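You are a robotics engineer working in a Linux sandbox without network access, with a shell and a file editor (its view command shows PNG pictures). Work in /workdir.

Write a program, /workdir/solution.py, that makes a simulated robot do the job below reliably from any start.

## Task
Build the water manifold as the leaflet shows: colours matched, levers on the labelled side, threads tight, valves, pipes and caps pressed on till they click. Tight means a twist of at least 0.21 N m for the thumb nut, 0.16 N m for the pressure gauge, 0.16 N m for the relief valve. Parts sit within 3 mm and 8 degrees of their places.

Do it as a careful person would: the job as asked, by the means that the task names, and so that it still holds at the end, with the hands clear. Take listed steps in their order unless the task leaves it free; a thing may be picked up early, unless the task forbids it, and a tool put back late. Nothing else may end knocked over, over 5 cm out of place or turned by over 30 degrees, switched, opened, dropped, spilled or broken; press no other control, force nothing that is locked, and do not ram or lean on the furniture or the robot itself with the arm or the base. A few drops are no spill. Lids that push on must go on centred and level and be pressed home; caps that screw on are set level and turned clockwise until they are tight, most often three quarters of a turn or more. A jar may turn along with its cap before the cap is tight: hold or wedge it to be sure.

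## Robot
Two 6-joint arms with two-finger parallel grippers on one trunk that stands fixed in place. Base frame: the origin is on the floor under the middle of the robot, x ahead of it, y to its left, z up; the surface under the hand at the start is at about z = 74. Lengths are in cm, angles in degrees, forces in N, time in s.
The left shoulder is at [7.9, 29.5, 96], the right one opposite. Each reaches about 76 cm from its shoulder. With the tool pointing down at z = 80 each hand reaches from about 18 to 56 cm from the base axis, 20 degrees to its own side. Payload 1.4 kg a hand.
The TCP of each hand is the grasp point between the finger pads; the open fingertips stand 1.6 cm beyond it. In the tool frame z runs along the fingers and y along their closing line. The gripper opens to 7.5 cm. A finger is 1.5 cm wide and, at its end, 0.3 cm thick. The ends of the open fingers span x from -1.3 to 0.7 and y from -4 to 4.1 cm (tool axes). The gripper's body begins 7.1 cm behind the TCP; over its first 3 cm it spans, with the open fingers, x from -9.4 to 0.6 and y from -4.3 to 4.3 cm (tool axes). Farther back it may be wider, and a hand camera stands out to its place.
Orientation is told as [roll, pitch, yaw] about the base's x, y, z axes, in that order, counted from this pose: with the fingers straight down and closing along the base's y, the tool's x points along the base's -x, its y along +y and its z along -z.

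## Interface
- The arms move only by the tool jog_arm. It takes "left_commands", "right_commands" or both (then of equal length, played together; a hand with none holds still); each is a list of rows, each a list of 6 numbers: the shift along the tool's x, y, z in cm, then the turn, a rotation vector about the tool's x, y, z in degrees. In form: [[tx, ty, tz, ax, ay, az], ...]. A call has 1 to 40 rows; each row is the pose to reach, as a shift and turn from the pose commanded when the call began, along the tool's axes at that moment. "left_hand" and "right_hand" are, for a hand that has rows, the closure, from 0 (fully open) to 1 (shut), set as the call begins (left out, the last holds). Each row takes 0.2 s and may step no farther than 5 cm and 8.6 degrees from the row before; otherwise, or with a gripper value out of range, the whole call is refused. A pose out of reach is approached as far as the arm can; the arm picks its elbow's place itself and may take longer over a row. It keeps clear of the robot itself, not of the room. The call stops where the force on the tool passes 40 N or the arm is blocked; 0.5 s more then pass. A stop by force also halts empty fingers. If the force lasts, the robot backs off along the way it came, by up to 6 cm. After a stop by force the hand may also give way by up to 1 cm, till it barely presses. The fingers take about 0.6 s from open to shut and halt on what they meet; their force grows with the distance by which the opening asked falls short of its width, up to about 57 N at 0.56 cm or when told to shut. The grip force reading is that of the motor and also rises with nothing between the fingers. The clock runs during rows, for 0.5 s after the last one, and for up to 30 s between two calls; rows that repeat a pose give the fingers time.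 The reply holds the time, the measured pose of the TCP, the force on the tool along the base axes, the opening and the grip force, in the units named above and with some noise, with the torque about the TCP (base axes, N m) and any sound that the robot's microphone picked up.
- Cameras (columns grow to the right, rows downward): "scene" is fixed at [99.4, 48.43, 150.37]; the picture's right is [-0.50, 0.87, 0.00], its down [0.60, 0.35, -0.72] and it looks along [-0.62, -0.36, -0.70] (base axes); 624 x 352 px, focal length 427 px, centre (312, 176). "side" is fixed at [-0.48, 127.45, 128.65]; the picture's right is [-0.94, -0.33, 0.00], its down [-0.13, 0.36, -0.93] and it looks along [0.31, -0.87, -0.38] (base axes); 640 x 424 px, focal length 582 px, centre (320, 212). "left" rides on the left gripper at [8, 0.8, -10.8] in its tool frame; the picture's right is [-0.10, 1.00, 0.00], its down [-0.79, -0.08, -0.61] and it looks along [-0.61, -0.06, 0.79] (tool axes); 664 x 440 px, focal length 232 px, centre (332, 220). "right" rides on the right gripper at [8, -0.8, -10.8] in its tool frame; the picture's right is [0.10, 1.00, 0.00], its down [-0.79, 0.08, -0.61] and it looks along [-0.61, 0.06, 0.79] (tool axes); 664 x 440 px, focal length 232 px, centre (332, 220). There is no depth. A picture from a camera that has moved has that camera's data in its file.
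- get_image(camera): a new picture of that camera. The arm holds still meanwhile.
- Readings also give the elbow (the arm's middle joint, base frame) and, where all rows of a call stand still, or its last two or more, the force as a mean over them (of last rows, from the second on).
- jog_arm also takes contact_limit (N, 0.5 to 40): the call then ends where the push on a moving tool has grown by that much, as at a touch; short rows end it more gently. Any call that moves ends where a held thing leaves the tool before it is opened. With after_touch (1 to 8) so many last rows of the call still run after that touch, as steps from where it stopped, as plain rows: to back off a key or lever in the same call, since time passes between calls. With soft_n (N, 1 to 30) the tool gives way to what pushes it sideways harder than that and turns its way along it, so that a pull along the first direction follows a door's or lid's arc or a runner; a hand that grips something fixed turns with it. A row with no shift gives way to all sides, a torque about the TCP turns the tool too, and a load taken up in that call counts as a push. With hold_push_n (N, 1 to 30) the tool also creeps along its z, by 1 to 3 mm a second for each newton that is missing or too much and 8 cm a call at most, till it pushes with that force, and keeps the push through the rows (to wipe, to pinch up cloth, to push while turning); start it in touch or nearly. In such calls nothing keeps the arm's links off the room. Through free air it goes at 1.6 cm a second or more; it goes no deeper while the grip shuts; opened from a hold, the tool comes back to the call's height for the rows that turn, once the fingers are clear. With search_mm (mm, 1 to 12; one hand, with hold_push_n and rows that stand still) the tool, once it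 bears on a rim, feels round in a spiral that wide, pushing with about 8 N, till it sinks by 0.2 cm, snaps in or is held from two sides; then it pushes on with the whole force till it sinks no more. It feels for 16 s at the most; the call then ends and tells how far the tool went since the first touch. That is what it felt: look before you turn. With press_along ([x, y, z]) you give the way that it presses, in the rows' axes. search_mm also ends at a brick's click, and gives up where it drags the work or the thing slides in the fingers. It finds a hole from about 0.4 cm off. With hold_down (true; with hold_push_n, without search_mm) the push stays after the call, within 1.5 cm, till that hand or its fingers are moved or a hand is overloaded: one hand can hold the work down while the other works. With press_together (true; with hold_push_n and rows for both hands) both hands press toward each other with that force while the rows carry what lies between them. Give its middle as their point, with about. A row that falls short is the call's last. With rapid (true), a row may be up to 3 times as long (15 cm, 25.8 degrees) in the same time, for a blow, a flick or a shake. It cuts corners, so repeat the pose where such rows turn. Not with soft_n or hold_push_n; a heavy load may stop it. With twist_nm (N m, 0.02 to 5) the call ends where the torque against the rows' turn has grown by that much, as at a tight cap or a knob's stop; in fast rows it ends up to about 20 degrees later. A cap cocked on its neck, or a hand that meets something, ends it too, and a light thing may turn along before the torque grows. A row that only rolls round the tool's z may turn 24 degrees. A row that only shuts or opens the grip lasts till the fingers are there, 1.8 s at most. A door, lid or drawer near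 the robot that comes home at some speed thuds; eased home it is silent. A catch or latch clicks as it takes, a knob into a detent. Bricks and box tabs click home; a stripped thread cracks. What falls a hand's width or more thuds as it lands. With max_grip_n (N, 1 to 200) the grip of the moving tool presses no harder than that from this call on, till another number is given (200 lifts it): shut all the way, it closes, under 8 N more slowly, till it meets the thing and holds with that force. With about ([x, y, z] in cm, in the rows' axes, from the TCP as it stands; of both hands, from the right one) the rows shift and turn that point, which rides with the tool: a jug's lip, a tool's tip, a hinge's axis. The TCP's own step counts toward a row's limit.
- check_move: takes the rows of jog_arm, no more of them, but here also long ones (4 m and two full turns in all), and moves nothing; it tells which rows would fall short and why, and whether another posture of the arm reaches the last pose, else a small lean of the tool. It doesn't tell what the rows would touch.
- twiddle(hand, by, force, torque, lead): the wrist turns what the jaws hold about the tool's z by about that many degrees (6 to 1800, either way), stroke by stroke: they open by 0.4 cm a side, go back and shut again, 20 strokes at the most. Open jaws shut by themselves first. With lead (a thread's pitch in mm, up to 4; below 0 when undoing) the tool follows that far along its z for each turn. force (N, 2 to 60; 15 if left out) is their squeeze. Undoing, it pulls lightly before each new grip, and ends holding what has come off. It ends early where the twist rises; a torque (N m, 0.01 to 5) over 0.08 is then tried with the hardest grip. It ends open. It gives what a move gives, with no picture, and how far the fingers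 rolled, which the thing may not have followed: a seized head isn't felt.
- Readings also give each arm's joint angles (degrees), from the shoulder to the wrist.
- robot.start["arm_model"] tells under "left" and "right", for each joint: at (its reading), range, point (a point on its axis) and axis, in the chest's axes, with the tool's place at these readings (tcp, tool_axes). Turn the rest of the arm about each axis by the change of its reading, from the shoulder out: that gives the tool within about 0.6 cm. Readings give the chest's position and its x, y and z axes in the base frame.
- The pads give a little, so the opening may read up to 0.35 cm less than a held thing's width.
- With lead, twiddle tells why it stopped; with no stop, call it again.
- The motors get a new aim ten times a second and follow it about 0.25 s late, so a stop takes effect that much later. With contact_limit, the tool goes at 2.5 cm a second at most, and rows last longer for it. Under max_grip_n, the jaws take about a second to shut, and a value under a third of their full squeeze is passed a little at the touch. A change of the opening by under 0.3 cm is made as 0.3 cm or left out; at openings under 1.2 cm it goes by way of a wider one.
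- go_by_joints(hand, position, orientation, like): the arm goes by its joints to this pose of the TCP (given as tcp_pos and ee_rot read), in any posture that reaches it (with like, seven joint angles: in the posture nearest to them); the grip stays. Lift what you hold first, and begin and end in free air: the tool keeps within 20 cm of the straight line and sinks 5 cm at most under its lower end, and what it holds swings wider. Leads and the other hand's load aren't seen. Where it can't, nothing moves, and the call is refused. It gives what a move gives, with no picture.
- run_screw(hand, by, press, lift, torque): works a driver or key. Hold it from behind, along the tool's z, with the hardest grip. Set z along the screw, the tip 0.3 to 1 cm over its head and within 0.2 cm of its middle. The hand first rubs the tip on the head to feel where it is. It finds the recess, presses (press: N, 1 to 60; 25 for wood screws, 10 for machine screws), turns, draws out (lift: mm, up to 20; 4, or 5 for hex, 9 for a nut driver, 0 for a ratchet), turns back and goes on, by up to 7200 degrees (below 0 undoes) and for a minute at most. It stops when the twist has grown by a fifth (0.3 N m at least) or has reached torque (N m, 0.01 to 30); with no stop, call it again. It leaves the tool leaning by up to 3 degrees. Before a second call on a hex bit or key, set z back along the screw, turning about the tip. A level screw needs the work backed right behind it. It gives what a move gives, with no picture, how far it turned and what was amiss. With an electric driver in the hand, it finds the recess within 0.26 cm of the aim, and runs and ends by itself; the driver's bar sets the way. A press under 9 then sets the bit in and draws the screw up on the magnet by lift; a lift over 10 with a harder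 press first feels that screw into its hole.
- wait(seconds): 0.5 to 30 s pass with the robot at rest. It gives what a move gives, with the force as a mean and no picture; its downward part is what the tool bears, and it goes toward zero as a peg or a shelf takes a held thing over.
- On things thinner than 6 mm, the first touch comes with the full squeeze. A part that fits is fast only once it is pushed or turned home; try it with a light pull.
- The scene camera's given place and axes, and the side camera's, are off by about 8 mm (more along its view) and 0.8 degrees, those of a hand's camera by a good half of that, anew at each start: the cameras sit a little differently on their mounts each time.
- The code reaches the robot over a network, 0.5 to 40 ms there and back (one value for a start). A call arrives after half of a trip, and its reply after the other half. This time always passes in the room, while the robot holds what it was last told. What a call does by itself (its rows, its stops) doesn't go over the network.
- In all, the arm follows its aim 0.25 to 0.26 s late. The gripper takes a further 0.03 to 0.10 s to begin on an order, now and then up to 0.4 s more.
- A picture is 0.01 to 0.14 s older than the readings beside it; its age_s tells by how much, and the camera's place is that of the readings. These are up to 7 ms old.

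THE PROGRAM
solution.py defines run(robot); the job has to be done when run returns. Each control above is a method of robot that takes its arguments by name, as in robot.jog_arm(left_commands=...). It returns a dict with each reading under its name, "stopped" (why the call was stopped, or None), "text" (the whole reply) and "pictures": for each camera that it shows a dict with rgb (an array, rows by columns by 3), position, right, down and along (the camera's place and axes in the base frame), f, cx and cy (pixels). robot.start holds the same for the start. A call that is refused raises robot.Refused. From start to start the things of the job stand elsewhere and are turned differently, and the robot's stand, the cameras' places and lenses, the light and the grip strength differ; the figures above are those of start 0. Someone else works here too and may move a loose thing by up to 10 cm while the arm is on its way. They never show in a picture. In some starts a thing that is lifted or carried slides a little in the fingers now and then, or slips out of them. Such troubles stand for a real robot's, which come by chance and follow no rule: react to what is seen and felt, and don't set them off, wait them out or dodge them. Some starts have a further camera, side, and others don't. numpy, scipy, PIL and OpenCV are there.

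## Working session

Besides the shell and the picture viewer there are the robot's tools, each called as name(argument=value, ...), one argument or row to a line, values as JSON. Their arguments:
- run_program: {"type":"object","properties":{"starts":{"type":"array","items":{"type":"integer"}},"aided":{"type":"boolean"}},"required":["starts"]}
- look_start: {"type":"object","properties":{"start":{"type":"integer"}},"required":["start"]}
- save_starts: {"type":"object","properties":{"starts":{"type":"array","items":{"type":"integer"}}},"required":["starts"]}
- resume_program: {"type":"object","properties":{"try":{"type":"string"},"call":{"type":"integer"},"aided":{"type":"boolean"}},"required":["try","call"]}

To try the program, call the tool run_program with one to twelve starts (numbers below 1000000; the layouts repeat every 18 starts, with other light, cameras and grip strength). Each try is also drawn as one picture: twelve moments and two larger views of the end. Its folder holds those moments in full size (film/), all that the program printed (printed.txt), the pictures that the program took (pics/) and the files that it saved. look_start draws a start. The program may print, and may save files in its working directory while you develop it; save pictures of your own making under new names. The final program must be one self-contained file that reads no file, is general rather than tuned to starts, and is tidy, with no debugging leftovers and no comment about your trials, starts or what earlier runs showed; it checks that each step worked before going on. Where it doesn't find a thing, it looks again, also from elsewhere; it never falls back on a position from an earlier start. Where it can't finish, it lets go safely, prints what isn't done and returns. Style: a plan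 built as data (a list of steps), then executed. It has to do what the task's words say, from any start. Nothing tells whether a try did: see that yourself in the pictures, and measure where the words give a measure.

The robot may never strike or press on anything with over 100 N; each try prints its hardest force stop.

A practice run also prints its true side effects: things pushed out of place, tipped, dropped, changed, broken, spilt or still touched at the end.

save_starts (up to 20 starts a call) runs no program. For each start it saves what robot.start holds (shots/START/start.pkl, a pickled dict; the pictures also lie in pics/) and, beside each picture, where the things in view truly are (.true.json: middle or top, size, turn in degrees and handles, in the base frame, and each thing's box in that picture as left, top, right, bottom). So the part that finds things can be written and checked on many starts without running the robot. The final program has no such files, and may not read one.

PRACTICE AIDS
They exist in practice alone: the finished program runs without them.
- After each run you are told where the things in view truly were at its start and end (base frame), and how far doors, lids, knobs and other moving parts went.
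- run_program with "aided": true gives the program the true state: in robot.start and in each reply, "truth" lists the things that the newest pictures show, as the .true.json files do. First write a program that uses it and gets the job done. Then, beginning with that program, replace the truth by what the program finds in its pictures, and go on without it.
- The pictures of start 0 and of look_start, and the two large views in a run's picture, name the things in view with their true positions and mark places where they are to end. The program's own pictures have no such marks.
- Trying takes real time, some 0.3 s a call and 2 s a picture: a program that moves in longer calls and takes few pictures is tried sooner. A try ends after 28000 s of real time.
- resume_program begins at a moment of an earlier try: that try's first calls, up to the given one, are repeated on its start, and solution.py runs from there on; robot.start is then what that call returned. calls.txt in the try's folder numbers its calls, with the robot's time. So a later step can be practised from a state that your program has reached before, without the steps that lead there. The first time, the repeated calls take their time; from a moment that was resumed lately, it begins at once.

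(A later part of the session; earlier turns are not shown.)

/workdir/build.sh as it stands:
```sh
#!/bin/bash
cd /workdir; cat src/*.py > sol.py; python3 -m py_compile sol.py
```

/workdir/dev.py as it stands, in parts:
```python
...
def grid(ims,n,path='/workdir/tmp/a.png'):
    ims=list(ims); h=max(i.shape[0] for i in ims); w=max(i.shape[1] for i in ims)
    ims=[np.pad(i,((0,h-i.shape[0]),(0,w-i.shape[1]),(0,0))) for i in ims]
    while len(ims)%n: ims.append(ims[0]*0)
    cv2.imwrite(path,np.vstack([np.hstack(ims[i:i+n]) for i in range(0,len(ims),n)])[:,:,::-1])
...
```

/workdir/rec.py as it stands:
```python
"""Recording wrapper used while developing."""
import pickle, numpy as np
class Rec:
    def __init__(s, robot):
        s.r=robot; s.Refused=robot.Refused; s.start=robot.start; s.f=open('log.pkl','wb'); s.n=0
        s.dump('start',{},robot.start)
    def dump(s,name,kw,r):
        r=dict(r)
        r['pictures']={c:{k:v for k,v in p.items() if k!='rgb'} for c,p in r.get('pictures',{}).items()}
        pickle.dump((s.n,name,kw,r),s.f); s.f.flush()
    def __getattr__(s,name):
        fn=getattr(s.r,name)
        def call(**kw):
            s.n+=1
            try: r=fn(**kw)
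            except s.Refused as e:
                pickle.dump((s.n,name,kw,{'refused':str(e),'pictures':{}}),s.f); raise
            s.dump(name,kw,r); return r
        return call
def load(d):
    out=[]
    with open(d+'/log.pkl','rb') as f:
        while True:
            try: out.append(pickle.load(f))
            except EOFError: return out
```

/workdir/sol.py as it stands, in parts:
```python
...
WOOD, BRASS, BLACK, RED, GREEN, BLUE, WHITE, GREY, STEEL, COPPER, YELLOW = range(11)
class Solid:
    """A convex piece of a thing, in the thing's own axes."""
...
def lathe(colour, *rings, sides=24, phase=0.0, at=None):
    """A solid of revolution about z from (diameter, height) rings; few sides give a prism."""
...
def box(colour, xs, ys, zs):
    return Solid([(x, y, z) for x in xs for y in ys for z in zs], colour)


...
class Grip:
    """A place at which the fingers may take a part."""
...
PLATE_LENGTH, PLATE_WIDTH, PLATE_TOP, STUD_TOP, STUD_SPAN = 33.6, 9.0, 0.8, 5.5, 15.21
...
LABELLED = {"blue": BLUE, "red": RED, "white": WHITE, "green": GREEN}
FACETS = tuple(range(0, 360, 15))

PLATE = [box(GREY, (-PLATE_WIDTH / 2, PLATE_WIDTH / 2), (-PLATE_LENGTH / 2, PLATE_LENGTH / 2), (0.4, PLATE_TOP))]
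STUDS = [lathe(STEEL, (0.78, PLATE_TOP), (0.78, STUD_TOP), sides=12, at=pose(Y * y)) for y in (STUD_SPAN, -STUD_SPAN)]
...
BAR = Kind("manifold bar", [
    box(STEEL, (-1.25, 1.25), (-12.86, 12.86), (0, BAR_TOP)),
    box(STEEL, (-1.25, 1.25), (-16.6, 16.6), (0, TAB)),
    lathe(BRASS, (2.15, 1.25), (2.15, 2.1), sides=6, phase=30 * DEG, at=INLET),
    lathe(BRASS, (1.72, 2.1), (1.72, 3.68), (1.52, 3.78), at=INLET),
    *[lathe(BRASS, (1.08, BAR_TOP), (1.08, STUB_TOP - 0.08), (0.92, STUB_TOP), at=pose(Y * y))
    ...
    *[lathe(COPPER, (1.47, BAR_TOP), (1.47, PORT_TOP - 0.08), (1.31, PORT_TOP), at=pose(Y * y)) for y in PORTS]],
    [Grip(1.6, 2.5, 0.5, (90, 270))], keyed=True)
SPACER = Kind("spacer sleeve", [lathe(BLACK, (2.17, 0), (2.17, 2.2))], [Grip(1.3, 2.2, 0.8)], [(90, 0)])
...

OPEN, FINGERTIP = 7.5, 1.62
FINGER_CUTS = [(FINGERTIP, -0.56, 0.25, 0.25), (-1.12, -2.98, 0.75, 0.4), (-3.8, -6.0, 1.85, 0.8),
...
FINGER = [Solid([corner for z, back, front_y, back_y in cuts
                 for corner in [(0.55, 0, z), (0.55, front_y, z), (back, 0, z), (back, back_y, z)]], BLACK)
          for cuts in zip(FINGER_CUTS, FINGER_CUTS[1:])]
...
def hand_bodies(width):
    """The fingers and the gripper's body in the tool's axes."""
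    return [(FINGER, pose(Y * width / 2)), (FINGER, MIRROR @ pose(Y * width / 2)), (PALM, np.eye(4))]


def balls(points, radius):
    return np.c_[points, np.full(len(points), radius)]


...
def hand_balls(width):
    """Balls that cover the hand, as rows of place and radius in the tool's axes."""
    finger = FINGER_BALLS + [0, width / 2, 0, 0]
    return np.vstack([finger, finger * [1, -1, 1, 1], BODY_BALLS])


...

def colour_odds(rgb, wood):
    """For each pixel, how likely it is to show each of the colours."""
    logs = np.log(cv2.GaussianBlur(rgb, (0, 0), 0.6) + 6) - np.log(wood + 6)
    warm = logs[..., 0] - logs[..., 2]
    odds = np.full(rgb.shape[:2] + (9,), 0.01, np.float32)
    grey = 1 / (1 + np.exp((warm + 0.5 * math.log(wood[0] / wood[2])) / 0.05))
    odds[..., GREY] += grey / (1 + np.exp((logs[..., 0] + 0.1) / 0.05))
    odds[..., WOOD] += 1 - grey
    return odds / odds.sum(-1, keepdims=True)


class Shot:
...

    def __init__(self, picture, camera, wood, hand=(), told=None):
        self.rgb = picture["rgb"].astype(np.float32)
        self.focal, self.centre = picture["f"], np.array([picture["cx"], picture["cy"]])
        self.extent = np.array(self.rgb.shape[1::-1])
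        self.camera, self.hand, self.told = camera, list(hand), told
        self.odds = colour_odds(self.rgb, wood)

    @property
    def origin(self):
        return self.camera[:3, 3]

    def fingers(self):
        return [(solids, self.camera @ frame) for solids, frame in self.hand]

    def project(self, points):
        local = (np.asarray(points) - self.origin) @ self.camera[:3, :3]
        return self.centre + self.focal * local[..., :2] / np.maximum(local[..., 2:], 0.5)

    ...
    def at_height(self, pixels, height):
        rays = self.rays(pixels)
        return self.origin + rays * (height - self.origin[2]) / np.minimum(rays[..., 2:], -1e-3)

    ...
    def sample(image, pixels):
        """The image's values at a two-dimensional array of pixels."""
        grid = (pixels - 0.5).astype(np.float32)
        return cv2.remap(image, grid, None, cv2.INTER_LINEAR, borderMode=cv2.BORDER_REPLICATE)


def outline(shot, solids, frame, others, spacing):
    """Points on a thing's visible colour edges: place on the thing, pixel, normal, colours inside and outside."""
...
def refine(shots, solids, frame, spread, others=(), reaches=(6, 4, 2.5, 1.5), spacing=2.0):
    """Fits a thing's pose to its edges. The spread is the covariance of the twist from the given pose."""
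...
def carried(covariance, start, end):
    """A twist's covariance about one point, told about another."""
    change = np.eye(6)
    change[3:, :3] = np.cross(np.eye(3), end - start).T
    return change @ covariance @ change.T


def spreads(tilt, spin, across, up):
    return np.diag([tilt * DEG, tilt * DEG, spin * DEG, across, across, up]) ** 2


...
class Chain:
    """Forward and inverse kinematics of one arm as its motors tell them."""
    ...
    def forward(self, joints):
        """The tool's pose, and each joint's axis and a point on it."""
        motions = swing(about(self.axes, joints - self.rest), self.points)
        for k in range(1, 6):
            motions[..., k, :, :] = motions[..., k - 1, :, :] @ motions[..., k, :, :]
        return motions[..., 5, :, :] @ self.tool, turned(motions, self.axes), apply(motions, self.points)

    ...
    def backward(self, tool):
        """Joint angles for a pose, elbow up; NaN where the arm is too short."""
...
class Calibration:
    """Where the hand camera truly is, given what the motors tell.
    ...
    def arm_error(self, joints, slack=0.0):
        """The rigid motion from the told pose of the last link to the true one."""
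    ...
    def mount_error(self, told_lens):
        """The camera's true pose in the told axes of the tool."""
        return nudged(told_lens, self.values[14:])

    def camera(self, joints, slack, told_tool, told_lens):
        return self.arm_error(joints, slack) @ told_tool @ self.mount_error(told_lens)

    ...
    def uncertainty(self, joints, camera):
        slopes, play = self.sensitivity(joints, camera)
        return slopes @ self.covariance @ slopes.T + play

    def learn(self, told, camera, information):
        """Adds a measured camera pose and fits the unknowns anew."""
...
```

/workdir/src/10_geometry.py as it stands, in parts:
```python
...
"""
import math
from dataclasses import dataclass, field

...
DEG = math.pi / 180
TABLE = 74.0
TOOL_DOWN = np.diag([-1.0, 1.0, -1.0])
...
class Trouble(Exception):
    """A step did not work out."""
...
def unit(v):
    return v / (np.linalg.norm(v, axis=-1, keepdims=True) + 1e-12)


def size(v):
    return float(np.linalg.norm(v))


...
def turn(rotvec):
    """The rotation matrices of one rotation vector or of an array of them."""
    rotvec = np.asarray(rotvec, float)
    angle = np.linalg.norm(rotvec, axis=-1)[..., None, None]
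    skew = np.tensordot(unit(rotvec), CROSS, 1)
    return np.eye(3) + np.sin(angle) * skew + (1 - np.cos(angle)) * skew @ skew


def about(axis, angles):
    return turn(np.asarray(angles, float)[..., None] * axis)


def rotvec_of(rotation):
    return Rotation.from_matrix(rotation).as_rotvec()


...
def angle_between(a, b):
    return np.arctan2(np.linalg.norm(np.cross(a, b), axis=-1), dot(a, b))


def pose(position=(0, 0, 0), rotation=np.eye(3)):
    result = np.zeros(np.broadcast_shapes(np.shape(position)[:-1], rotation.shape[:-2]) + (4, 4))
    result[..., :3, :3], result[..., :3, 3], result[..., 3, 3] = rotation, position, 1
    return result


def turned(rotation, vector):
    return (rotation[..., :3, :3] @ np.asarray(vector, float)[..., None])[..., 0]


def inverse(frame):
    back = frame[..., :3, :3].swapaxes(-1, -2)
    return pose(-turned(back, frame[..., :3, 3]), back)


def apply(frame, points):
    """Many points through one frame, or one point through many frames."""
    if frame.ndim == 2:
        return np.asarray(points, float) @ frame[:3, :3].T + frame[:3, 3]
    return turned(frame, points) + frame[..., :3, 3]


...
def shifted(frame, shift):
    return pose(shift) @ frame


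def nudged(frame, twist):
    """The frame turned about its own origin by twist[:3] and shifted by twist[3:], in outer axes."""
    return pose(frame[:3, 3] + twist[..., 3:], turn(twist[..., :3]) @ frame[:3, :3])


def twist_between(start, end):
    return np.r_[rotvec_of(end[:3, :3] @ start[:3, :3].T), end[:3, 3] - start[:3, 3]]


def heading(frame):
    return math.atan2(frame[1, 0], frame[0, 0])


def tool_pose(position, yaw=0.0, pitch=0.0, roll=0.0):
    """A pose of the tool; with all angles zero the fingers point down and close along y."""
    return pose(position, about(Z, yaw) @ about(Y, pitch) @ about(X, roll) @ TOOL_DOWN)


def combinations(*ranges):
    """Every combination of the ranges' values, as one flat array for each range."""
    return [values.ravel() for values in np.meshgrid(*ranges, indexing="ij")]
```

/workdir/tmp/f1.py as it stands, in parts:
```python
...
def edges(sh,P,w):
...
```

View /workdir/tmp/a.png

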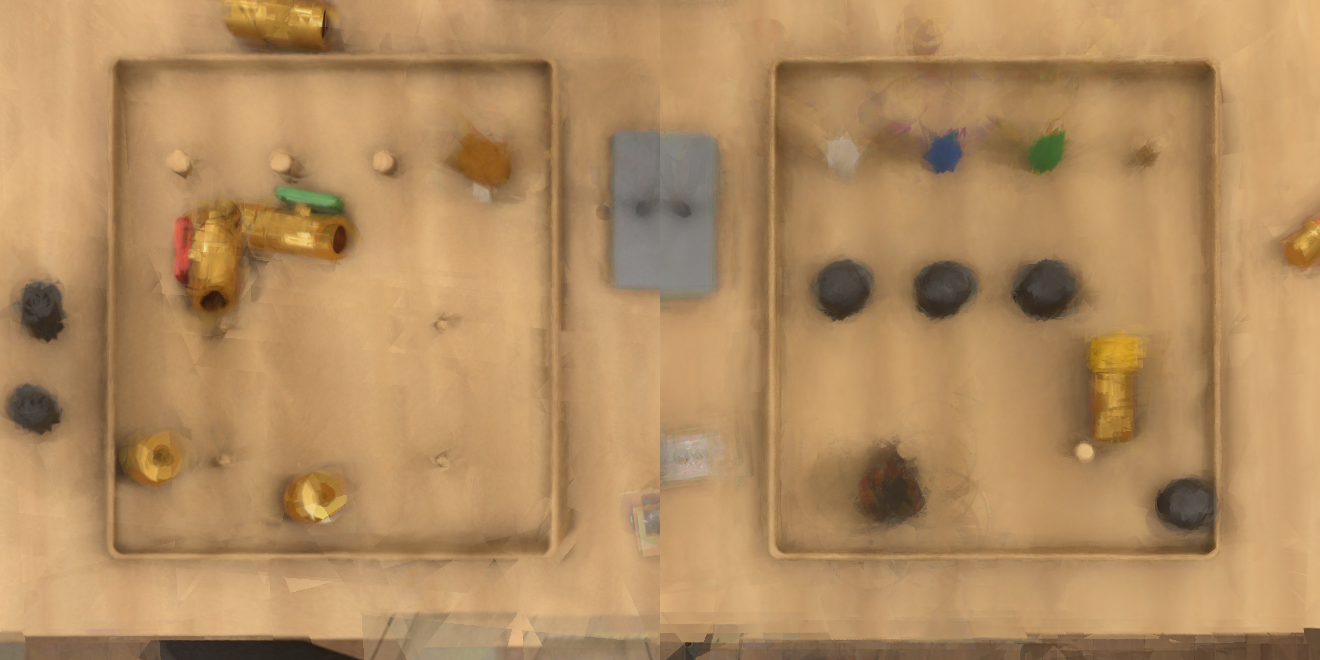

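```bash
cd /workdir
python3 - <<'E'
s=open('src/25_parts.py').read()
s=s.replace("[Grip(1.6, 2.5, 0.5, (90, 270))], keyed=True)","[Grip(3.7, 5.97, 0.9, (0, 180))], keyed=True)")
s=s.replace("FACETS = tuple(range(0, 360, 15))\n","")
s=s.replace("OPEN, FINGERTIP =","""TRAY_LENGTH, TRAY_WIDTH, TRAY_FLOOR, TRAY_RIM = 28.0, 25.0, 0.4, 1.25
TRAY = [box(WOOD, (-14, 14), (-12.5, 12.5), (0, TRAY_FLOOR)),
        *[box(WOOD, (13.6 * k, 14 * k), (-12.5, 12.5), (0, TRAY_RIM)) for k in (1, -1)],
        *[box(WOOD, (-14, 14), (12.1 * k, 12.5 * k), (0, TRAY_RIM)) for k in (1, -1)]]
PEG_ROWS = {1: [(8.0, 2.83, 1.25), (8.0, 8.5, 1.25), (-0.9, 6.0, 0.7), (-8.5, 6.0, 0.7)],
            -1: [(8.5, 2.8, 1.0), (8.5, 8.4, 1.0), (-8.0, 5.1, 1.0)]}
PEGS = {side: [lathe(WOOD, (width, 0), (width, TRAY_RIM), sides=10, at=pose((x, y * k, 0)))
               for x, y, width in rows for k in (1, -1)] for side, rows in PEG_ROWS.items()}
TRUNK = [box(BLACK, (-8, 16.3), (-42.5, 42.5), (78, 85.9)), box(BLACK, (-8, 1), (-4, 4), (85, 150)),
         *[lathe(BLACK, (11, 85), (11, 102), sides=10, at=pose((6, y, 0))) for y in (30, -30)]]

OPEN, FINGERTIP =""")
open('src/25_parts.py','w').write(s)
E
cat > src/45_scene.py <<'E'
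# ---------------------------------------------------------------- what stands on the table

@dataclass(eq=False)
class Part:
    kind: Kind
    frame: np.ndarray
    fitted: bool = False

    @property
    def centre(self):
        return apply(self.frame, self.kind.middle)

    @property
    def body(self):
        return self.kind.solids, self.frame


class Obstacles:
    """The table and some (solids, pose) pairs, ready for tests of clearance."""

    def __init__(self, bodies):
        self.planes, self.boxes = [], []
        for solids, frame in bodies:
            for solid in solids:
                corners = apply(frame, solid.corners)
                self.planes.append(solid.planes @ inverse(frame))
                self.boxes.append([corners.min(0), corners.max(0)])
        self.boxes = np.array(self.boxes).reshape(-1, 2, 3)

    def gap(self, spheres, enough=1.5):
        """The least distance from some balls to any obstacle, up to what is enough."""
        centres, radii = spheres[:, :3], spheres[:, 3]
        least = min(enough, (centres[:, 2] - radii).min() - TABLE)
        low, high = centres - (radii + enough)[:, None], centres + (radii + enough)[:, None]
        for k in np.flatnonzero((self.boxes[:, 0] < high.max(0)).all(1) & (self.boxes[:, 1] > low.min(0)).all(1)):
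            near = np.flatnonzero(low[:, 2] < self.boxes[k, 1, 2])
            near = near[(low[near] < self.boxes[k, 1]).all(1) & (high[near] > self.boxes[k, 0]).all(1)]
            if len(near):
                planes = self.planes[k]
                least = min(least, ((centres[near] @ planes[:, :3].T + planes[:, 3]).max(1) - radii[near]).min())
        return least


def placed(frames, spheres):
    """Balls given in a frame's axes, for one frame or for many."""
    frames = frames.reshape(-1, 4, 4)
    centres = spheres[:, :3] @ frames[:, :3, :3].swapaxes(1, 2) + frames[:, None, :3, 3]
    return np.c_[centres.reshape(-1, 3), np.tile(spheres[:, 3], len(frames))]


class Scene:
    """All that is known to stand on the table."""

    def __init__(self):
        self.plate, self.trunk, self.trays, self.parts = None, np.eye(4), {}, []
        self.unknown = [([box(WOOD, (0, 90), (-80, 80), (TABLE, TABLE + 8))], np.eye(4))]
        self.leaflet = []

    def fixtures(self):
        found = [] if self.plate is None else [(PLATE + STUDS, self.plate)]
        return found + self.leaflet + [(TRAY + PEGS[side], frame) for side, frame in self.trays.items()]

    def bodies(self, *skip):
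        return [part.body for part in self.parts if part not in skip]

    def obstacles(self, *skip):
        return Obstacles([(TRUNK, self.trunk), *self.unknown, *self.fixtures(), *self.bodies(*skip)])

    def floor(self, places):
        """The height of what a loose thing would stand on."""
        height = np.full(places.shape[:-1], TABLE)
        stands = [(self.plate, PLATE_WIDTH, PLATE_LENGTH, PLATE_TOP),
                  *[(frame, TRAY_LENGTH, TRAY_WIDTH, TRAY_FLOOR) for frame in self.trays.values()]]
        for frame, length, width, top in stands:
            local = (places[..., :2] - frame[:2, 3]) @ frame[:2, :2]
            height[(abs(local) < [length / 2, width / 2]).all(-1)] = TABLE + top
        return height


E
cat > src/50_motion.py <<'E'
# ---------------------------------------------------------------- moving and looking with one arm

CLEAR = 1.3


class Arm:
    """One arm with its hand camera. Poses are true ones unless they are called told."""

    def __init__(self, robot, side, scene):
        self.robot, self.side, self.sign, self.scene = robot, side, 1 if side == "left" else -1, scene
        self.chain = Chain(robot.start["arm_model"][side], np.array(robot.start["chest position"]))
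        self.calibration = Calibration(self.chain)
        self.joints, self.slack, self.held, self.hold = None, 0.0, None, np.eye(4)
        self.take(robot.wait(seconds=1))
        self.command = self.told
        picture = robot.get_image(camera=side)["pictures"][side]
        self.told_lens = inverse(self.told) @ self.told_camera(picture)
        self.lens = self.told_lens
        self.palette = None

    @staticmethod
    def told_camera(picture):
        axes = np.c_[picture["right"], picture["down"], picture["along"]]
        return pose(picture["position"], turn(rotvec_of(axes)))

    def take(self, reply):
        def reading(name):
            return np.array(reply[f"{self.side}_{name}"], float)
        rotation = Rotation.from_euler("xyz", reading("ee_rot"), degrees=True).as_matrix()
        self.told = pose(reading("tcp_pos"), rotation @ TOOL_DOWN)
        joints, rough = self.chain.backward(self.told), reading("joint angles")[Chain.JOINTS] * DEG
        if not abs(joints - rough).max() < DEG:
            joints = rough
        if self.joints is not None:
            self.slack = float(np.clip(self.slack - joints[0] + self.joints[0], -Calibration.PLAY, Calibration.PLAY))
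        self.joints, self.width, self.force = joints, float(reading("width")), reading("ft_force")
        return reply

    @property
    def tool(self):
        return self.calibration.camera(self.joints, self.slack, self.told, self.told_lens) @ inverse(self.lens)

    @property
    def link_to_tool(self):
        return self.calibration.mount_error(self.told_lens) @ inverse(self.lens)

    def tool_at(self, joints):
        return self.calibration.arm_error(joints) @ self.chain.forward(joints)[0] @ self.link_to_tool

    def solve(self, tool):
        """The joints that put the tool at a true pose, or at each of many; NaN where it is out of reach."""
        link = tool @ inverse(self.link_to_tool)
        joints = self.chain.backward(inverse(self.calibration.arm_error(self.joints)) @ link)
        for _ in range(3):
            joints = self.chain.backward(inverse(self.calibration.arm_error(joints)) @ link)
        return joints

    def margin(self, tool):
        return self.chain.margin(self.solve(tool))

    def reach(self, tool):
        joints = self.solve(tool)
        if self.chain.margin(joints) < 0:
            raise Trouble(f"the {self.side} arm cannot reach {tool[:3, 3].round(1)}")
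        return joints

    def balls_at(self, joints, width):
        """Balls that cover the hand, the wrist and the forearm."""
        points = self.chain.forward(joints)[2].reshape(-1, 6, 3)
        limb = np.vstack([points[:, 4], *[points[:, 3] * (1 - s) + points[:, 2] * s for s in (0, 0.25, 0.5)]])
        return np.vstack([placed(self.tool_at(joints), hand_balls(width)), balls(limb, 5.5)])

    def gap_at(self, joints, obstacles, width=None):
        spheres = self.balls_at(joints, self.width if width is None else width)
        if self.held:
            spheres = np.vstack([spheres, placed(self.tool_at(joints) @ self.hold, balls(self.held.kind.skin, 0))])
        return obstacles.gap(spheres)

    def play(self, poses, width=None, **options):
        """Runs through told poses, one a row. Gives the last reply."""
        for first in range(0, len(poses), 40):
            batch = poses[first:first + 40]
            steps = [inverse(self.command) @ told for told in batch]
            rows = [[*map(float, step[:3, 3]), *map(float, rotvec_of(step[:3, :3]) / DEG)] for step in steps]
            if width is not None:
                options[f"{self.side}_hand"] = float(np.clip(1 - width / OPEN, 0, 1))
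            reply = self.take(self.robot.jog_arm(**{f"{self.side}_commands": rows}, **options))
            self.command = pose(batch[-1][:3, 3], turn(rotvec_of(batch[-1][:3, :3])))
            if reply["stopped"] or "hold_push_n" in options or "soft_n" in options:
                self.command = self.told
                break
        return reply

    def sweep(self, start, goal, stride, twist):
        """Joint angles from one posture to another, in steps no longer than these."""
        count = int(abs(goal - start).max() / twist) + 1
        while True:
            joints = np.linspace(start, goal, count + 1)
            tools = self.chain.forward(joints)[0]
            turns = np.linalg.norm(rotvec_of(tools[1:, :3, :3] @ tools[:-1, :3, :3].swapaxes(1, 2)), axis=1)
            worst = max(turns.max() / twist, np.linalg.norm(np.diff(tools[:, :3, 3], axis=0), axis=1).max() / stride)
            if worst <= 1:
                return joints[1:]
            count = int(count * worst) + 1

    def route(self, goal, width):
        """Postures that lead to a posture through free air."""
        obstacles, start = self.scene.obstacles(self.held), self.joints
        need = min(CLEAR, self.gap_at(start, obstacles, width) - 0.1, self.gap_at(goal, obstacles, width) - 0.1)

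        def free(a, b):
            return self.gap_at(self.sweep(a, b, 1.5, 6 * DEG), obstacles, width) >= need

        def escapes(end):
            tool = self.tool_at(end)
            inwards = unit((self.chain.points[0] - tool[:3, 3]) * [1, 1, 0])
            lifts = [Z * up + inwards * back for up in (4, 8, 13, 18) for back in (0, 3, 8)]
            raised = [joints for joints in self.solve(shifted(tool, lifts)) if self.chain.margin(joints) > 0]
            return [end] + [joints for joints in raised if free(end, joints)]

        if free(start, goal):
            return [goal]
        pairs = sorted(((a, b) for a in escapes(start) for b in escapes(goal)),
                       key=lambda pair: size(pair[0] - start) + size(pair[1] - goal))
        for a, b in pairs[::1 + len(pairs) // 30]:
            if free(a, b):
                return [a, b, goal]
        high = np.array([0, 0, 105, 60, 90, 0]) * DEG
        for a, b in pairs[::-1 - len(pairs) // 10]:
            way = [a, np.r_[a[0], high[1:5], a[5]], np.r_[b[0], high[1:5], b[5]], b]
            if all(map(free, way, way[1:])):
                return way + [goal]
        raise Trouble(f"the {self.side} arm finds no free way")

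    def travel(self, tool, width=None):
        """Goes to a pose through free air."""
        start = self.chain.backward(self.command)
        way = [start if abs(start - self.joints).max() < 10 * DEG else self.joints]
        way += self.route(self.reach(tool), self.width if width is None else max(width, self.width))
        joints = np.vstack([[*self.sweep(a, b, 3.0, 7.5 * DEG), b] for a, b in zip(way, way[1:]) if size(a - b) > 0])
        poses = self.chain.forward(joints)[0]
        for first in range(0, len(poses), 22):
            self.expect_free(self.play(poses[first:first + 22], width))

    def path(self, goal, step):
        twist = twist_between(self.command, goal)
        count = int(max(size(twist[3:]) / step, size(twist[:3]) / (6 * DEG))) + 1
        return nudged(self.command, twist * np.linspace(0, 1, count + 1)[1:, None])

    def line(self, tool, step=2.0, width=None, **options):
        """Goes straight to a pose."""
        return self.play(self.path(self.chain.forward(self.reach(tool))[0], step), width, **options)

    def shift(self, by, step=2.0, width=None, **options):
        return self.play(self.path(shifted(self.command, by), step), width, **options)

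    def expect_free(self, reply):
        if reply["stopped"]:
            raise Trouble(f"the {self.side} arm was stopped: {reply['stopped']}")

    def settle(self, tool, within=0.06, height=0.15, rounds=8):
        """Nudges the soft arm till it rests at a pose."""
        for _ in range(rounds):
            miss = twist_between(self.tool, tool)
            if size(miss[3:5]) < within and abs(miss[5]) < height and size(miss[:3]) < 0.8 * DEG:
                return True
            miss[3:] *= min(1.0, 1.0 / (size(miss[3:]) + 1e-9))
            miss[:3] *= min(0.6, 3 * DEG / (size(miss[:3]) + 1e-9))
            self.play([nudged(self.command, 0.8 * miss)])
        return False

    def look(self):
        self.take(self.robot.wait(seconds=0.5))
        picture = self.robot.get_image(camera=self.side)["pictures"][self.side]
        if self.palette is None:
            self.palette = Palette(picture["rgb"])
        told = (self.joints, self.slack, self.told_camera(picture) @ inverse(self.told_lens), self.told_lens)
        hand = [(solids, inverse(self.lens) @ frame) for solids, frame in hand_bodies(self.width)]
        return Shot(picture, self.calibration.camera(*told), self.palette, hand, told)

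    def aimed(self, target, distance, yaw, pitch, roll=0.0, drop=-25 * DEG):
        """Tool poses from which the camera shows a point some angle below the picture's middle."""
        cameras = tool_pose((0, 0, 0), yaw, pitch, roll) @ self.lens
        rays = turned(cameras, [0, math.sin(drop), math.cos(drop)])
        cameras[..., :3, 3] = target - rays * np.asarray(distance)[..., None]
        return cameras @ inverse(self.lens), rays

    def first_free(self, tools, costs):
        """The cheapest of some poses that is in reach and clear of everything."""
        joints, obstacles = self.solve(tools), self.scene.obstacles(self.held)
        order = np.argsort(costs + 0.1 * np.linalg.norm(joints - self.joints, axis=1))
        for k in order[self.chain.margin(joints)[order] > 4 * DEG][:150]:
            if self.gap_at(joints[k], obstacles) >= 1.5:
                return tools[k]
        raise Trouble(f"the {self.side} arm finds no place to look from")

    def look_at(self, target, distance, along=-Z):
        """Takes a picture of a point from about this far and in about this direction."""
        yaw, pitch, roll, far = combinations(np.arange(-135, 136, 15) * DEG, np.arange(-45, 21, 10) * DEG,
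                                             np.arange(-30, 31, 15) * DEG, distance * np.array([0.85, 1, 1.2, 1.5]))
        tools, rays = self.aimed(target, far, yaw, pitch, roll)
        self.travel(self.first_free(tools, angle_between(rays, along) + abs(far / distance - 1) + 0.3 * abs(roll)))
        return self.look()


E
cat > src/60_world.py <<'E'
# ---------------------------------------------------------------- calibration on the fingers and the plate

def table_map(shot, channels, height, origin, shape, cell):
    """Some colours' odds on a level grid; rows run along x, columns along y. Unseen cells are NaN."""
    xs, ys = np.meshgrid(*(origin[k] + cell * np.arange(shape[k]) for k in (0, 1)), indexing="ij")
    pixels = shot.project(np.dstack([xs, ys, np.full(shape, height)]))
    values = shot.sample(np.ascontiguousarray(shot.odds[..., channels].sum(-1)), pixels)
    return np.where(shot.sample(shot.open, pixels) > 0.99, values, np.nan)


def search_plate(shot):
    """The plate's rough pose from one picture, or None."""
    origin, cell = np.array([10.0, -50.0]), 0.5
    grey = np.nan_to_num(table_map(shot, [GREY], TABLE + PLATE_TOP, origin, (120, 200), cell) - 0.5)
    xs, ys = np.meshgrid(*[cell * np.arange(-42, 43)] * 2, indexing="ij")
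    best = (0.3, None)
    for yaw in np.arange(-90, 90, 3) * DEG:
        across, along = xs * math.cos(yaw) + ys * math.sin(yaw), ys * math.cos(yaw) - xs * math.sin(yaw)
        out = np.maximum(abs(across) - PLATE_WIDTH / 2, abs(along) - PLATE_LENGTH / 2)
        kernel = (out < 0) / (out < 0).sum() - ((out > 0) & (out < 2)) / ((out > 0) & (out < 2)).sum()
        score = cv2.filter2D(grey, -1, kernel, borderType=cv2.BORDER_CONSTANT)
        if score.max() > best[0]:
            cells = np.array(np.unravel_index(score.argmax(), score.shape))
            best = (score.max(), pose([*(origin + cell * cells), TABLE], turn(yaw * Z)))
    return best[1]


def sight_plate(arm, shot, plate, others=(), guess=None):
    """Corrects a picture's pose by the plate's edges. Gives the fit, or None if they are not where they should be."""
    spread = arm.calibration.uncertainty(shot.told[0], shot.camera)
    doubt = 4 * math.sqrt(np.trace(spread[:3, :3]) + np.trace(spread[3:, 3:]) / 400) * shot.focal
    reaches = [reach for reach in (25, 16, 10, 6) if reach < doubt] + [6, 4, 2.5, 1.5]
    spread = carried(4 * spread, shot.origin, plate[:3, 3])
    fit = refine([shot], PLATE, plate if guess is None else guess, spread, others, reaches, spacing=5)
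    if fit.hits < 30 or fit.share < 0.5:
        return None
    change = carried(np.linalg.inv(fit.information + 1e-3 * np.eye(6)), fit.frame[:3, 3], shot.origin)
    shot.camera = plate @ inverse(fit.frame) @ shot.camera
    fit.information = np.linalg.inv(change)
    return fit


def sight_fingers(arm, shots):
    """Finds the camera's true place on the hand from the outline of the open fingers."""
    solids = [Solid(apply(frame, solid.corners), BLACK)
              for _, frame in hand_bodies(arm.width)[:2] for solid in FINGER[:2]]
    hilts = [(FINGER[2:], frame) for _, frame in hand_bodies(arm.width)[:2]]
    views = [copy.copy(shot) for shot in shots]
    for view in views:
        view.camera, view.hand = arm.told_lens, []
    _, pixels, normals, _, _ = outline(views[0], solids, np.eye(4), hilts, 2.0)
    tips = apply(np.eye(4), views[0].at_height(pixels, 0.0))[:, 0] > -6
    shifts = np.c_[tuple(combinations(range(-24, 25), range(-24, 25)))][:, None]
    score = 0
    for view in views:
        light = np.log(cv2.GaussianBlur(view.rgb[..., 0], (0, 0), 1) + 10)
        outer, inner = (view.sample(light, (pixels + side * normals)[tips] + shifts) for side in (2, -2))
        score = score + np.clip(outer - inner, -0.2, 0.6).mean(1)
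    shift = arm.told_lens[:3, :2] @ shifts[score.argmax(), 0] * size(arm.told_lens[:3, 3]) / views[0].focal
    spread = carried(spreads(0.3, 0.3, 0.4, 0.4), arm.told_lens[:3, 3], np.zeros(3))
    fit = refine(views, solids, pose(shift), spread, hilts, (8, 6, 4, 2.5, 1.5))
    if fit.share < 0.4:
        raise Trouble(f"the {arm.side} camera does not show its fingers clearly")
    arm.lens = inverse(fit.frame) @ arm.told_lens
    return fit


def telling_view(arm, plate, shot, random):
    """The pose, among many that show the plate well, at which the arm's calibration is least sure."""
    count = 600
    targets = apply(plate, np.c_[random.uniform(-4, 4, count), random.uniform(-10, 10, count), np.zeros(count)])
    tools = arm.aimed(targets, random.uniform(19, 32, count), random.uniform(-100, 100, count) * DEG,
                      random.uniform(-45, 15, count) * DEG, random.uniform(-30, 30, count) * DEG, -20 * DEG)[0]
    joints = arm.solve(tools)
    rim = apply(plate, [(x * PLATE_WIDTH / 2, y * PLATE_LENGTH / 2, PLATE_TOP)
                        for x in (-1, 1) for y in np.linspace(-1, 1, 8)])
    view, costs = copy.copy(shot), np.full(count, 50.0)
    for k in np.flatnonzero(arm.chain.margin(joints) > 4 * DEG)[:120]:
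        view.camera = tools[k] @ arm.lens
        seen = view.sample(view.open, view.project(rim)[None])[0] > 0.99
        if seen.sum() >= 11 and seen[[0, 7, 8, 15]].sum() >= 3:
            spread = arm.calibration.uncertainty(joints[k], view.camera)
            costs[k] = -np.linalg.slogdet(spread * 1e4)[1]
    return arm.first_free(tools, costs)


def calibrate(arm, scene, views=9):
    """Looks at the plate from many postures till the arm knows where its camera and fingers are."""
    random, shots = np.random.default_rng(0), []
    for x, y, yaw in [(27, 12, -10), (24, 20, 0), (30, 0, -20), (32, 25, -30), (22, 5, 10)]:
        arm.travel(tool_pose((x, y * arm.sign, 97), yaw * arm.sign * DEG, -10 * DEG))
        shots.append(arm.look())
        guess = search_plate(shots[-1])
        fit = None if guess is None else refine(shots[-1:], PLATE, guess, spreads(3, 3, 2, 1.5), (), (16, 10, 6, 3), 5)
        if fit and fit.share > 0.5:
            break
    else:
        raise Trouble("the mounting plate is nowhere to be seen")
    if scene.plate is None:
        scene.plate = pose([*fit.frame[:2, 3], TABLE], about(Z, heading(fit.frame)))
        scene.leaflet = [([Solid([(12 + 0.4 * z + depth, y, z) for z in (0, 30) for y in (-28, 28) for depth in (0, 25)],
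                                 WHITE)], scene.plate)]
    for _ in range(2 * views):
        shot = shots[-1]
        fit = sight_plate(arm, shot, scene.plate, guess=search_plate(shot) if len(arm.calibration.views) < 3 else None)
        if fit:
            arm.calibration.learn(shot.told, shot.camera, fit.information)
        if len(arm.calibration.views) >= views:
            return sight_fingers(arm, shots)
        arm.travel(telling_view(arm, scene.plate, shot, random))
        shots.append(arm.look())
    raise Trouble(f"the {arm.side} camera could not be calibrated on the plate")


def park(arm):
    arm.travel(tool_pose((25, 42 * arm.sign, 98), 20 * arm.sign * DEG), OPEN)


SURVEY = [(-15, 9), (-14, 30), (-14, 50), (3, 50), (3, 32), (11, 40)]


E
python3 - <<'E'
s=open('/workdir/src/10_geometry.py').read()
s=s.replace("import math\n","import copy\nimport math\n").replace("from dataclasses import dataclass, field","from dataclasses import dataclass")
open('/workdir/src/10_geometry.py','w').write(s)
s=open('/workdir/src/30_vision.py').read()
a=s.index('def colour_odds'); b=s.index('    @property\n    def origin')
s=s[:a]+'''class Palette:
    """Tells colours apart in one camera's pictures, with the wooden table as the reference."""

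    def __init__(self, rgb):
        self.wood = np.median(rgb[60:200].reshape(-1, 3), 0)

    def odds(self, rgb):
        wood = self.wood
        logs = np.log(cv2.GaussianBlur(rgb, (0, 0), 0.6) + 6) - np.log(wood + 6)
        warm = logs[..., 0] - logs[..., 2]
        odds = np.full(rgb.shape[:2] + (11,), 0.01, np.float32)
        grey = 1 / (1 + np.exp((warm + 0.5 * math.log(wood[0] / wood[2])) / 0.05))
        odds[..., GREY] += grey / (1 + np.exp((logs[..., 0] + 0.1) / 0.05))
        odds[..., BLACK] += 3 / (1 + np.exp((logs[..., 0] + 0.8) / 0.05))
        odds[..., WOOD] += 1 - grey
        return odds / odds.sum(-1, keepdims=True)


class Shot:
    """A hand camera's picture with the pose from which it was taken."""

    def __init__(self, picture, camera, palette, hand=(), told=None):
        self.rgb = picture["rgb"].astype(np.float32)
        self.focal, self.centre = picture["f"], np.array([picture["cx"], picture["cy"]])
        self.extent = np.array(self.rgb.shape[1::-1])
        self.camera, self.hand, self.told = camera, list(hand), told
        self.odds = palette.odds(self.rgb)
        self.open = cv2.erode(1 - self.cover(self.fingers()), np.ones((5, 5)), borderValue=0)

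    def cover(self, bodies):
        """The picture's pixels that some (solids, pose) pairs would fill."""
        mask = np.zeros(self.rgb.shape[:2], np.uint8)
        for solids, frame in bodies:
            for solid in solids:
                corners = apply(frame, solid.corners)
                if ((corners - self.origin) @ self.camera[:3, 2]).max() > 1:
                    hull = cv2.convexHull(np.round(4 * self.project(corners) - 2).astype(np.int32))
                    cv2.fillConvexPoly(mask, hull, 1, shift=2)
        return mask.astype(np.float32)

'''+s[b:]
open('/workdir/src/30_vision.py','w').write(s)
E
./build.sh; cat > tmp/capture2.py <<'E'
import sys; sys.path.insert(0,'/workdir')
import rec, pickle, time, traceback
from sol import *
np.set_printoptions(precision=2,suppress=True,linewidth=170)
LOG=open('dbg.txt','w')
def log(*a): print(*a,file=LOG,flush=True)
def run(robot):
    robot=rec.Rec(robot); scene=Scene(); saved=[]; tag=['']
    look=Arm.look
    def spy(arm):
        sh=look(arm); saved.append([tag[0],arm.side,sh,sh.camera,arm.width]); return sh
    Arm.look=spy
    try:
        arms=[Arm(robot,s,scene) for s in('left','right')]
        for arm in arms: park(arm)
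        for arm in arms:
            tag[0]='cal'; k=len(saved); t=time.process_time(); f=calibrate(arm,scene)
            log(arm.side,'fingers',f.hits,f.share,twist_between(arm.told_lens,arm.lens)*np.r_[[1/DEG]*3,1,1,1],time.process_time()-t)
            for _,_,sh,before,_ in saved[k:]:
                d=twist_between(before,sh.camera); log(' ',d[:3]/DEG,d[3:],sh.told[0]/DEG)
            log(arm.calibration.values*np.r_[[1/DEG]*3,1,1,1,[1/DEG]*11,1,1,1])
            tag[0]='survey'
            for x,y in SURVEY: arm.look_at(apply(scene.plate,(x,y*arm.sign,0)),27)
            tag[0]='close'
            for (x,y),d in zip([(-14,28),(-12,42),(-4,40),(3,28),(4,40),(-15,8)],[(0.4,0,-1),(0,.5,-1),(0.2,0,-1),(.6,0,-1),(.5,-.4,-1),(.7,0,-1)]):
                arm.look_at(apply(scene.plate,(x,y*arm.sign,2)),20,np.array(d))
            park(arm)
    except Exception: log(traceback.format_exc())
    pickle.dump(dict(plate=scene.plate,truth=robot.start['truth'],lens={a.side:a.lens for a in arms},cal={a.side:a.calibration.values for a in arms},
        shots=[(t,s,sh.rgb.astype('u1'),sh.camera,w,sh.told) for t,s,sh,_,w in saved]),open('saved.pkl','wb'))
E
cp tmp/capture2.py solution.py; df -h . | tail -1
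```

```text
/dev/vda        252G  1.9G   80G   3% /
```

run_program(
  starts=[1],
  aided=true,
)

```text
start 1: the program ran to its end; ended at 172 s after 124 calls; force stops 0; side effects: none; picture: runs/009_start1/film.png
truly, at the start (base frame, cm): mounting plate middle [35.5, -1.0, 76.7], turned -90.0 degrees; manifold bar middle [19.0, -1.6, 76.1], turned -90.0 degrees; spacer sleeve middle [18.2, 46.2, 75.1], turned 6.0 degrees; spacer sleeve middle [19.4, 41.5, 75.5], turned 74.0 degrees; thumb nut middle [31.3, 40.3, 75.2], turned 115.0 degrees; thumb nut middle [27.3, 32.7, 75.2], turned -155.0 degrees; blue lever valve middle [37.5, 28.7, 76.9], turned -90.0 degrees; blue pipe middle [38.5, -30.7, 77.8], turned -90.0 degrees; test cap middle [31.0, -25.1, 75.5], turned -90.0 degrees; red lever valve middle [36.1, 35.5, 75.4], turned -89.0 degrees; red pipe middle [35.5, -49.4, 74.9], turned -87.0 degrees; test cap middle [26.4, -40.9, 75.5], turned 89.0 degrees; white lever valve middle [37.5, 23.1, 76.9], turned -90.0 degrees; white pipe middle [38.5, -25.1, 77.8], turned -90.0 degrees; test cap middle [31.0, -36.3, 75.5], turned -90.0 degrees; green lever valve middle [49.3, 37.7, 75.0], turned 16.0 degrees
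truly, at the end (base frame, cm): mounting plate middle [35.5, -1.0, 76.7], turned -90.0 degrees; manifold bar middle [19.0, -1.6, 76.1], turned -90.0 degrees; spacer sleeve middle [18.2, 46.2, 75.1], turned 6.0 degrees; spacer sleeve middle [19.4, 41.5, 75.5], turned 74.0 degrees; thumb nut middle [31.3, 40.3, 75.2], turned 115.0 degrees; thumb nut middle [27.3, 32.7, 75.2], turned -155.0 degrees; blue lever valve middle [37.5, 28.7, 76.9], turned -90.0 degrees; blue pipe middle [38.5, -30.7, 77.8], turned -90.0 degrees; test cap middle [31.0, -25.1, 75.5], turned -90.0 degrees; red lever valve middle [36.1, 35.5, 75.4], turned -89.0 degrees; red pipe middle [35.5, -49.4, 74.9], turned -87.0 degrees; test cap middle [26.4, -40.9, 75.5], turned 89.0 degrees; white lever valve middle [37.5, 23.1, 76.9], turned -90.0 degrees; white pipe middle [38.5, -25.1, 77.8], turned -90.0 degrees; test cap middle [31.0, -36.3, 75.5], turned -90.0 degrees; green lever valve middle [49.3, 37.7, 75.0], turned 16.0 degrees
```

```bash
cd /workdir && cat runs/009_start1/dbg.txt
```

```text
left fingers 1584 0.6627615062761506 [ 0.28  0.5  -0.25 -0.6   0.06  0.17] 2.672145342
  [ 3.75 -1.08  1.37] [-1.3  -2.51 -0.45] [ 38.56   2.12 103.86  65.19  94.08  28.1 ]
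  [-0.53  1.02 -0.32] [ 1.46 -0.03 -0.01] [ 30.19  -6.48 132.21  31.06  70.2  -52.84]
  [ 0.  0. -0.] [0. 0. 0.] [ 10.42  29.17  90.66  70.36  55.75 -92.83]
  [-0.23 -0.32 -0.23] [3.05 1.66 0.19] [ 42.79  19.27 110.14  25.94  83.59  73.76]
  [ 0.33  0.34 -0.09] [ 0.02 -0.26 -0.06] [33.75 52.7  59.68 82.31 82.63 61.57]
  [-0.2  -1.46 -0.25] [-0.75 -0.35 -0.18] [ 75.71  31.33  91.07  59.04 124.23  82.93]
  [0.07 0.03 0.2 ] [-0.23  0.14 -0.04] [ 14.53  12.18 124.67  25.22  46.4  -42.52]
  [-0.24 -0.22 -0.33] [ 0.38 -0.08  0.13] [ 44.87  43.44  59.91  77.35  89.16 -44.93]
  [-0.03 -1.13  0.1 ] [-0.55 -0.06 -0.04] [ 40.9   -3.13 135.67  18.46  90.33  89.14]
  [-0.05 -0.3   0.31] [ 0.23  0.39 -0.08] [46.77 51.5  56.27 68.86 86.1  95.4 ]
[-0.55 -2.76  4.45 -1.   -4.55 -1.08  1.22 -0.1   2.74  1.7   0.05  0.1   0.08  1.13  0.47 -0.08  3.47 -0.32  1.01 -0.54]
right fingers 1325 0.6211908110642288 [-0.24  0.21  0.37 -0.24  0.33 -0.03] 2.0218292150000003
  [-1.93  2.32  8.14] [ 3.52 -3.    0.39] [ 38.47   2.17 103.97  65.41  93.74  28.04]
  [ 1.38 -3.32  1.04] [-3.71 -0.66 -0.4 ] [ 64.96  49.85  52.4   80.46 114.28 109.06]
  [ 1.   -1.39 -0.53] [ 0.18 -1.04 -0.22] [ 10.05  10.05 123.91  34.96  47.88 -65.27]
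  [ 0.6  -0.19  0.38] [ 0.19  0.21 -0.21] [ 41.52 -19.47 153.57   9.6   99.23  31.89]
  [ 0.33  0.38 -0.09] [-0.22  0.09 -0.17] [22.19 44.86 67.98 71.03 73.08 38.42]
  [-0.39 -1.05 -0.15] [-0.52 -0.06 -0.72] [ 69.72  39.16  74.39  81.18 118.72  85.47]
  [0.02 0.44 0.05] [0.42 0.33 0.43] [ 33.    -4.03 134.95  19.12  72.78  89.09]
  [ 0.25 -0.16  0.11] [ 0.2  -0.2  -0.05] [ 46.11  32.29  80.39  67.53  93.11 -43.53]
  [ 0.23  0.16 -0.23] [ 0.01 -0.24 -0.24] [  9.31  41.41  80.15  73.03  49.83 -82.57]
[ 0.82 -2.88  7.13  5.13 -4.36 -0.5   3.33 -0.32  1.85 -0.05 -0.07  0.07  0.15  1.42 -0.31 -0.27 -1.14 -0.12 -0.11 -0.28]
Traceback (most recent call last):
  File "solution.py", line 26, in run
    arm.look_at(apply(scene.plate,(x,y*arm.sign,2)),20,np.array(d))
    ~~~~~~~~~~~^^^^^^^^^^^^^^^^^^^^^^^^^^^^^^^^^^^^^^^^^^^^^^^^^^^^
  File "/workdir/sol.py", line 889, in look_at
    self.travel(self.first_free(tools, angle_between(rays, along) + abs(far / distance - 1) + 0.3 * abs(roll)))
    ~~~~~~~~~~~^^^^^^^^^^^^^^^^^^^^^^^^^^^^^^^^^^^^^^^^^^^^^^^^^^^^^^^^^^^^^^^^^^^^^^^^^^^^^^^^^^^^^^^^^^^^^^^^
  File "/workdir/sol.py", line 830, in travel
    self.expect_free(self.play(poses[first:first + 22], width))
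                     ~~~~~~~~~^^^^^^^^^^^^^^^^^^^^^^^^^^^^^^^^
  File "/workdir/sol.py", line 774, in play
    reply = self.take(self.robot.jog_arm(**{f"{self.side}_commands": rows}, **options))
                      ~~~~~~~~~~~~~~~~~~^^^^^^^^^^^^^^^^^^^^^^^^^^^^^^^^^^^^^^^^^^^^^^
  File "/workdir/rec.py", line 15, in call
    try: r=fn(**kw)
           ~~^^^^^^
Refused: row 1 steps farther than a row can; nothing moved
```

```bash
cd /workdir && cat > tmp/v7.py <<'E'
import rec,pickle,dev,sys
from sol import *
np.set_printoptions(precision=2,suppress=True,linewidth=170)
L=rec.load('runs/009_start1')
for n,name,kw,r in L[-6:]:
    print(n,name,np.array(kw.get('right_commands',[[]]))[[0,-1]], r.get('stopped'), r.get('right_tcp_pos'),r.get('right_joint angles'), r.get('text','')[:200].replace('\n','|'))
print(set(r['text'].split('\n')[0][:150] for n,name,kw,r in L if name=='jog_arm' and 'text' in r))
D=pickle.load(open('runs/009_start1/saved.pkl','rb')); print(D['plate'])
ims=[]
for t,s,rgb,cam,w,told in D['shots'][:9]:
    sh=Shot(dict(rgb=rgb,f=232.4,cx=332,cy=220),cam,Palette(rgb)); im=rgb.copy()
    for q in outline(sh,PLATE,D['plate'],[],5)[1]: cv2.circle(im,(int(q[0]),int(q[1])),1,(0,255,255),-1)
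    ims.append(cv2.resize(im[:330],None,fx=2/3,fy=2/3,interpolation=cv2.INTER_AREA))
dev.grid(ims,3)
E
./py tmp/v7.py
```

```text
119 wait [] None [44.84, -35.74, 88.69] [4.6, 26.0, 0.0, 98.5, 53.1, 106.1, -91.7] time: 168.3|left_tcp_pos: [29.42, 44.9, 97.94]|left_ee_rot: [1.3, -2.2, 19.2]|left_ft_force: [-0.4, -1.1, -0.3]|left_mean force: [-0.2, -0.59, -0.08]|left_moment: [0.05, 0.01, 0.02]|left_width: 7.5|le
120 get_image [] None None None taken
121 jog_arm [[ -0.29   1.77  -0.64   1.03  -1.31   7.23]
 [-10.19  21.78  -0.59  -1.41 -24.3   90.95]] None [24.39, -29.75, 86.68] [5.2, -19.4, 0.0, 146.2, 38.5, 91.8, -11.7] time: 171.4|left_tcp_pos: [29.41, 44.91, 97.94]|left_ee_rot: [1.3, -2.2, 19.2]|left_ft_force: [-0.3, -0.5, -0.3]|left_moment: [0.0, -0.03, 0.04]|left_width: 7.5|left_gripper_force: 0.0|left_joint angl
122 wait [] None [24.38, -29.75, 86.67] [5.2, -19.4, 0.0, 146.3, 38.5, 91.8, -11.7] time: 172.4|left_tcp_pos: [29.41, 44.91, 97.94]|left_ee_rot: [1.3, -2.2, 19.2]|left_ft_force: [0.4, -1.0, -0.4]|left_mean force: [-0.65, -0.47, -0.31]|left_moment: [0.02, -0.04, 0.01]|left_width: 7.5|
123 get_image [] None None None taken
124 jog_arm [[ -1.9   -2.81  -0.5    1.12   3.66 -14.85]
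 [  0.97 -14.25  -0.52 -12.99   3.3  -58.58]] None None None 
{'time: 85.7', 'time: 62.1', 'time: 128.4', 'time: 30.4', 'time: 132.0', 'time: 124.1', 'time: 54.7', 'time: 145.5', 'time: 164.7', 'time: 118.4', 'time: 44.9', 'time: 142.1', 'time: 58.5', 'time: 19.8', 'time: 171.4', 'time: 158.3', 'time: 167.3', 'time: 136.0', 'time: 50.5', 'time: 95.1', 'time: 99.9', 'time: 65.6', 'time: 69.2', 'time: 73.1', 'time: 76.1', 'time: 6.2', 'time: 91.9', 'time: 119.5', 'time: 9.1', 'time: 150.8', 'time: 35.0', 'time: 161.5', 'time: 26.0', 'time: 12.2', 'time: 16.7', 'time: 41.3', 'time: 88.9', 'time: 108.0', 'time: 154.5', 'time: 26.9', 'time: 104.9', 'time: 82.4', 'time: 112.3'}
[[ 0.99 -0.1   0.   36.18]
 [ 0.1   0.99  0.   -2.23]
 [ 0.    0.    1.   74.  ]
 [ 0.    0.    0.    1.  ]]
```

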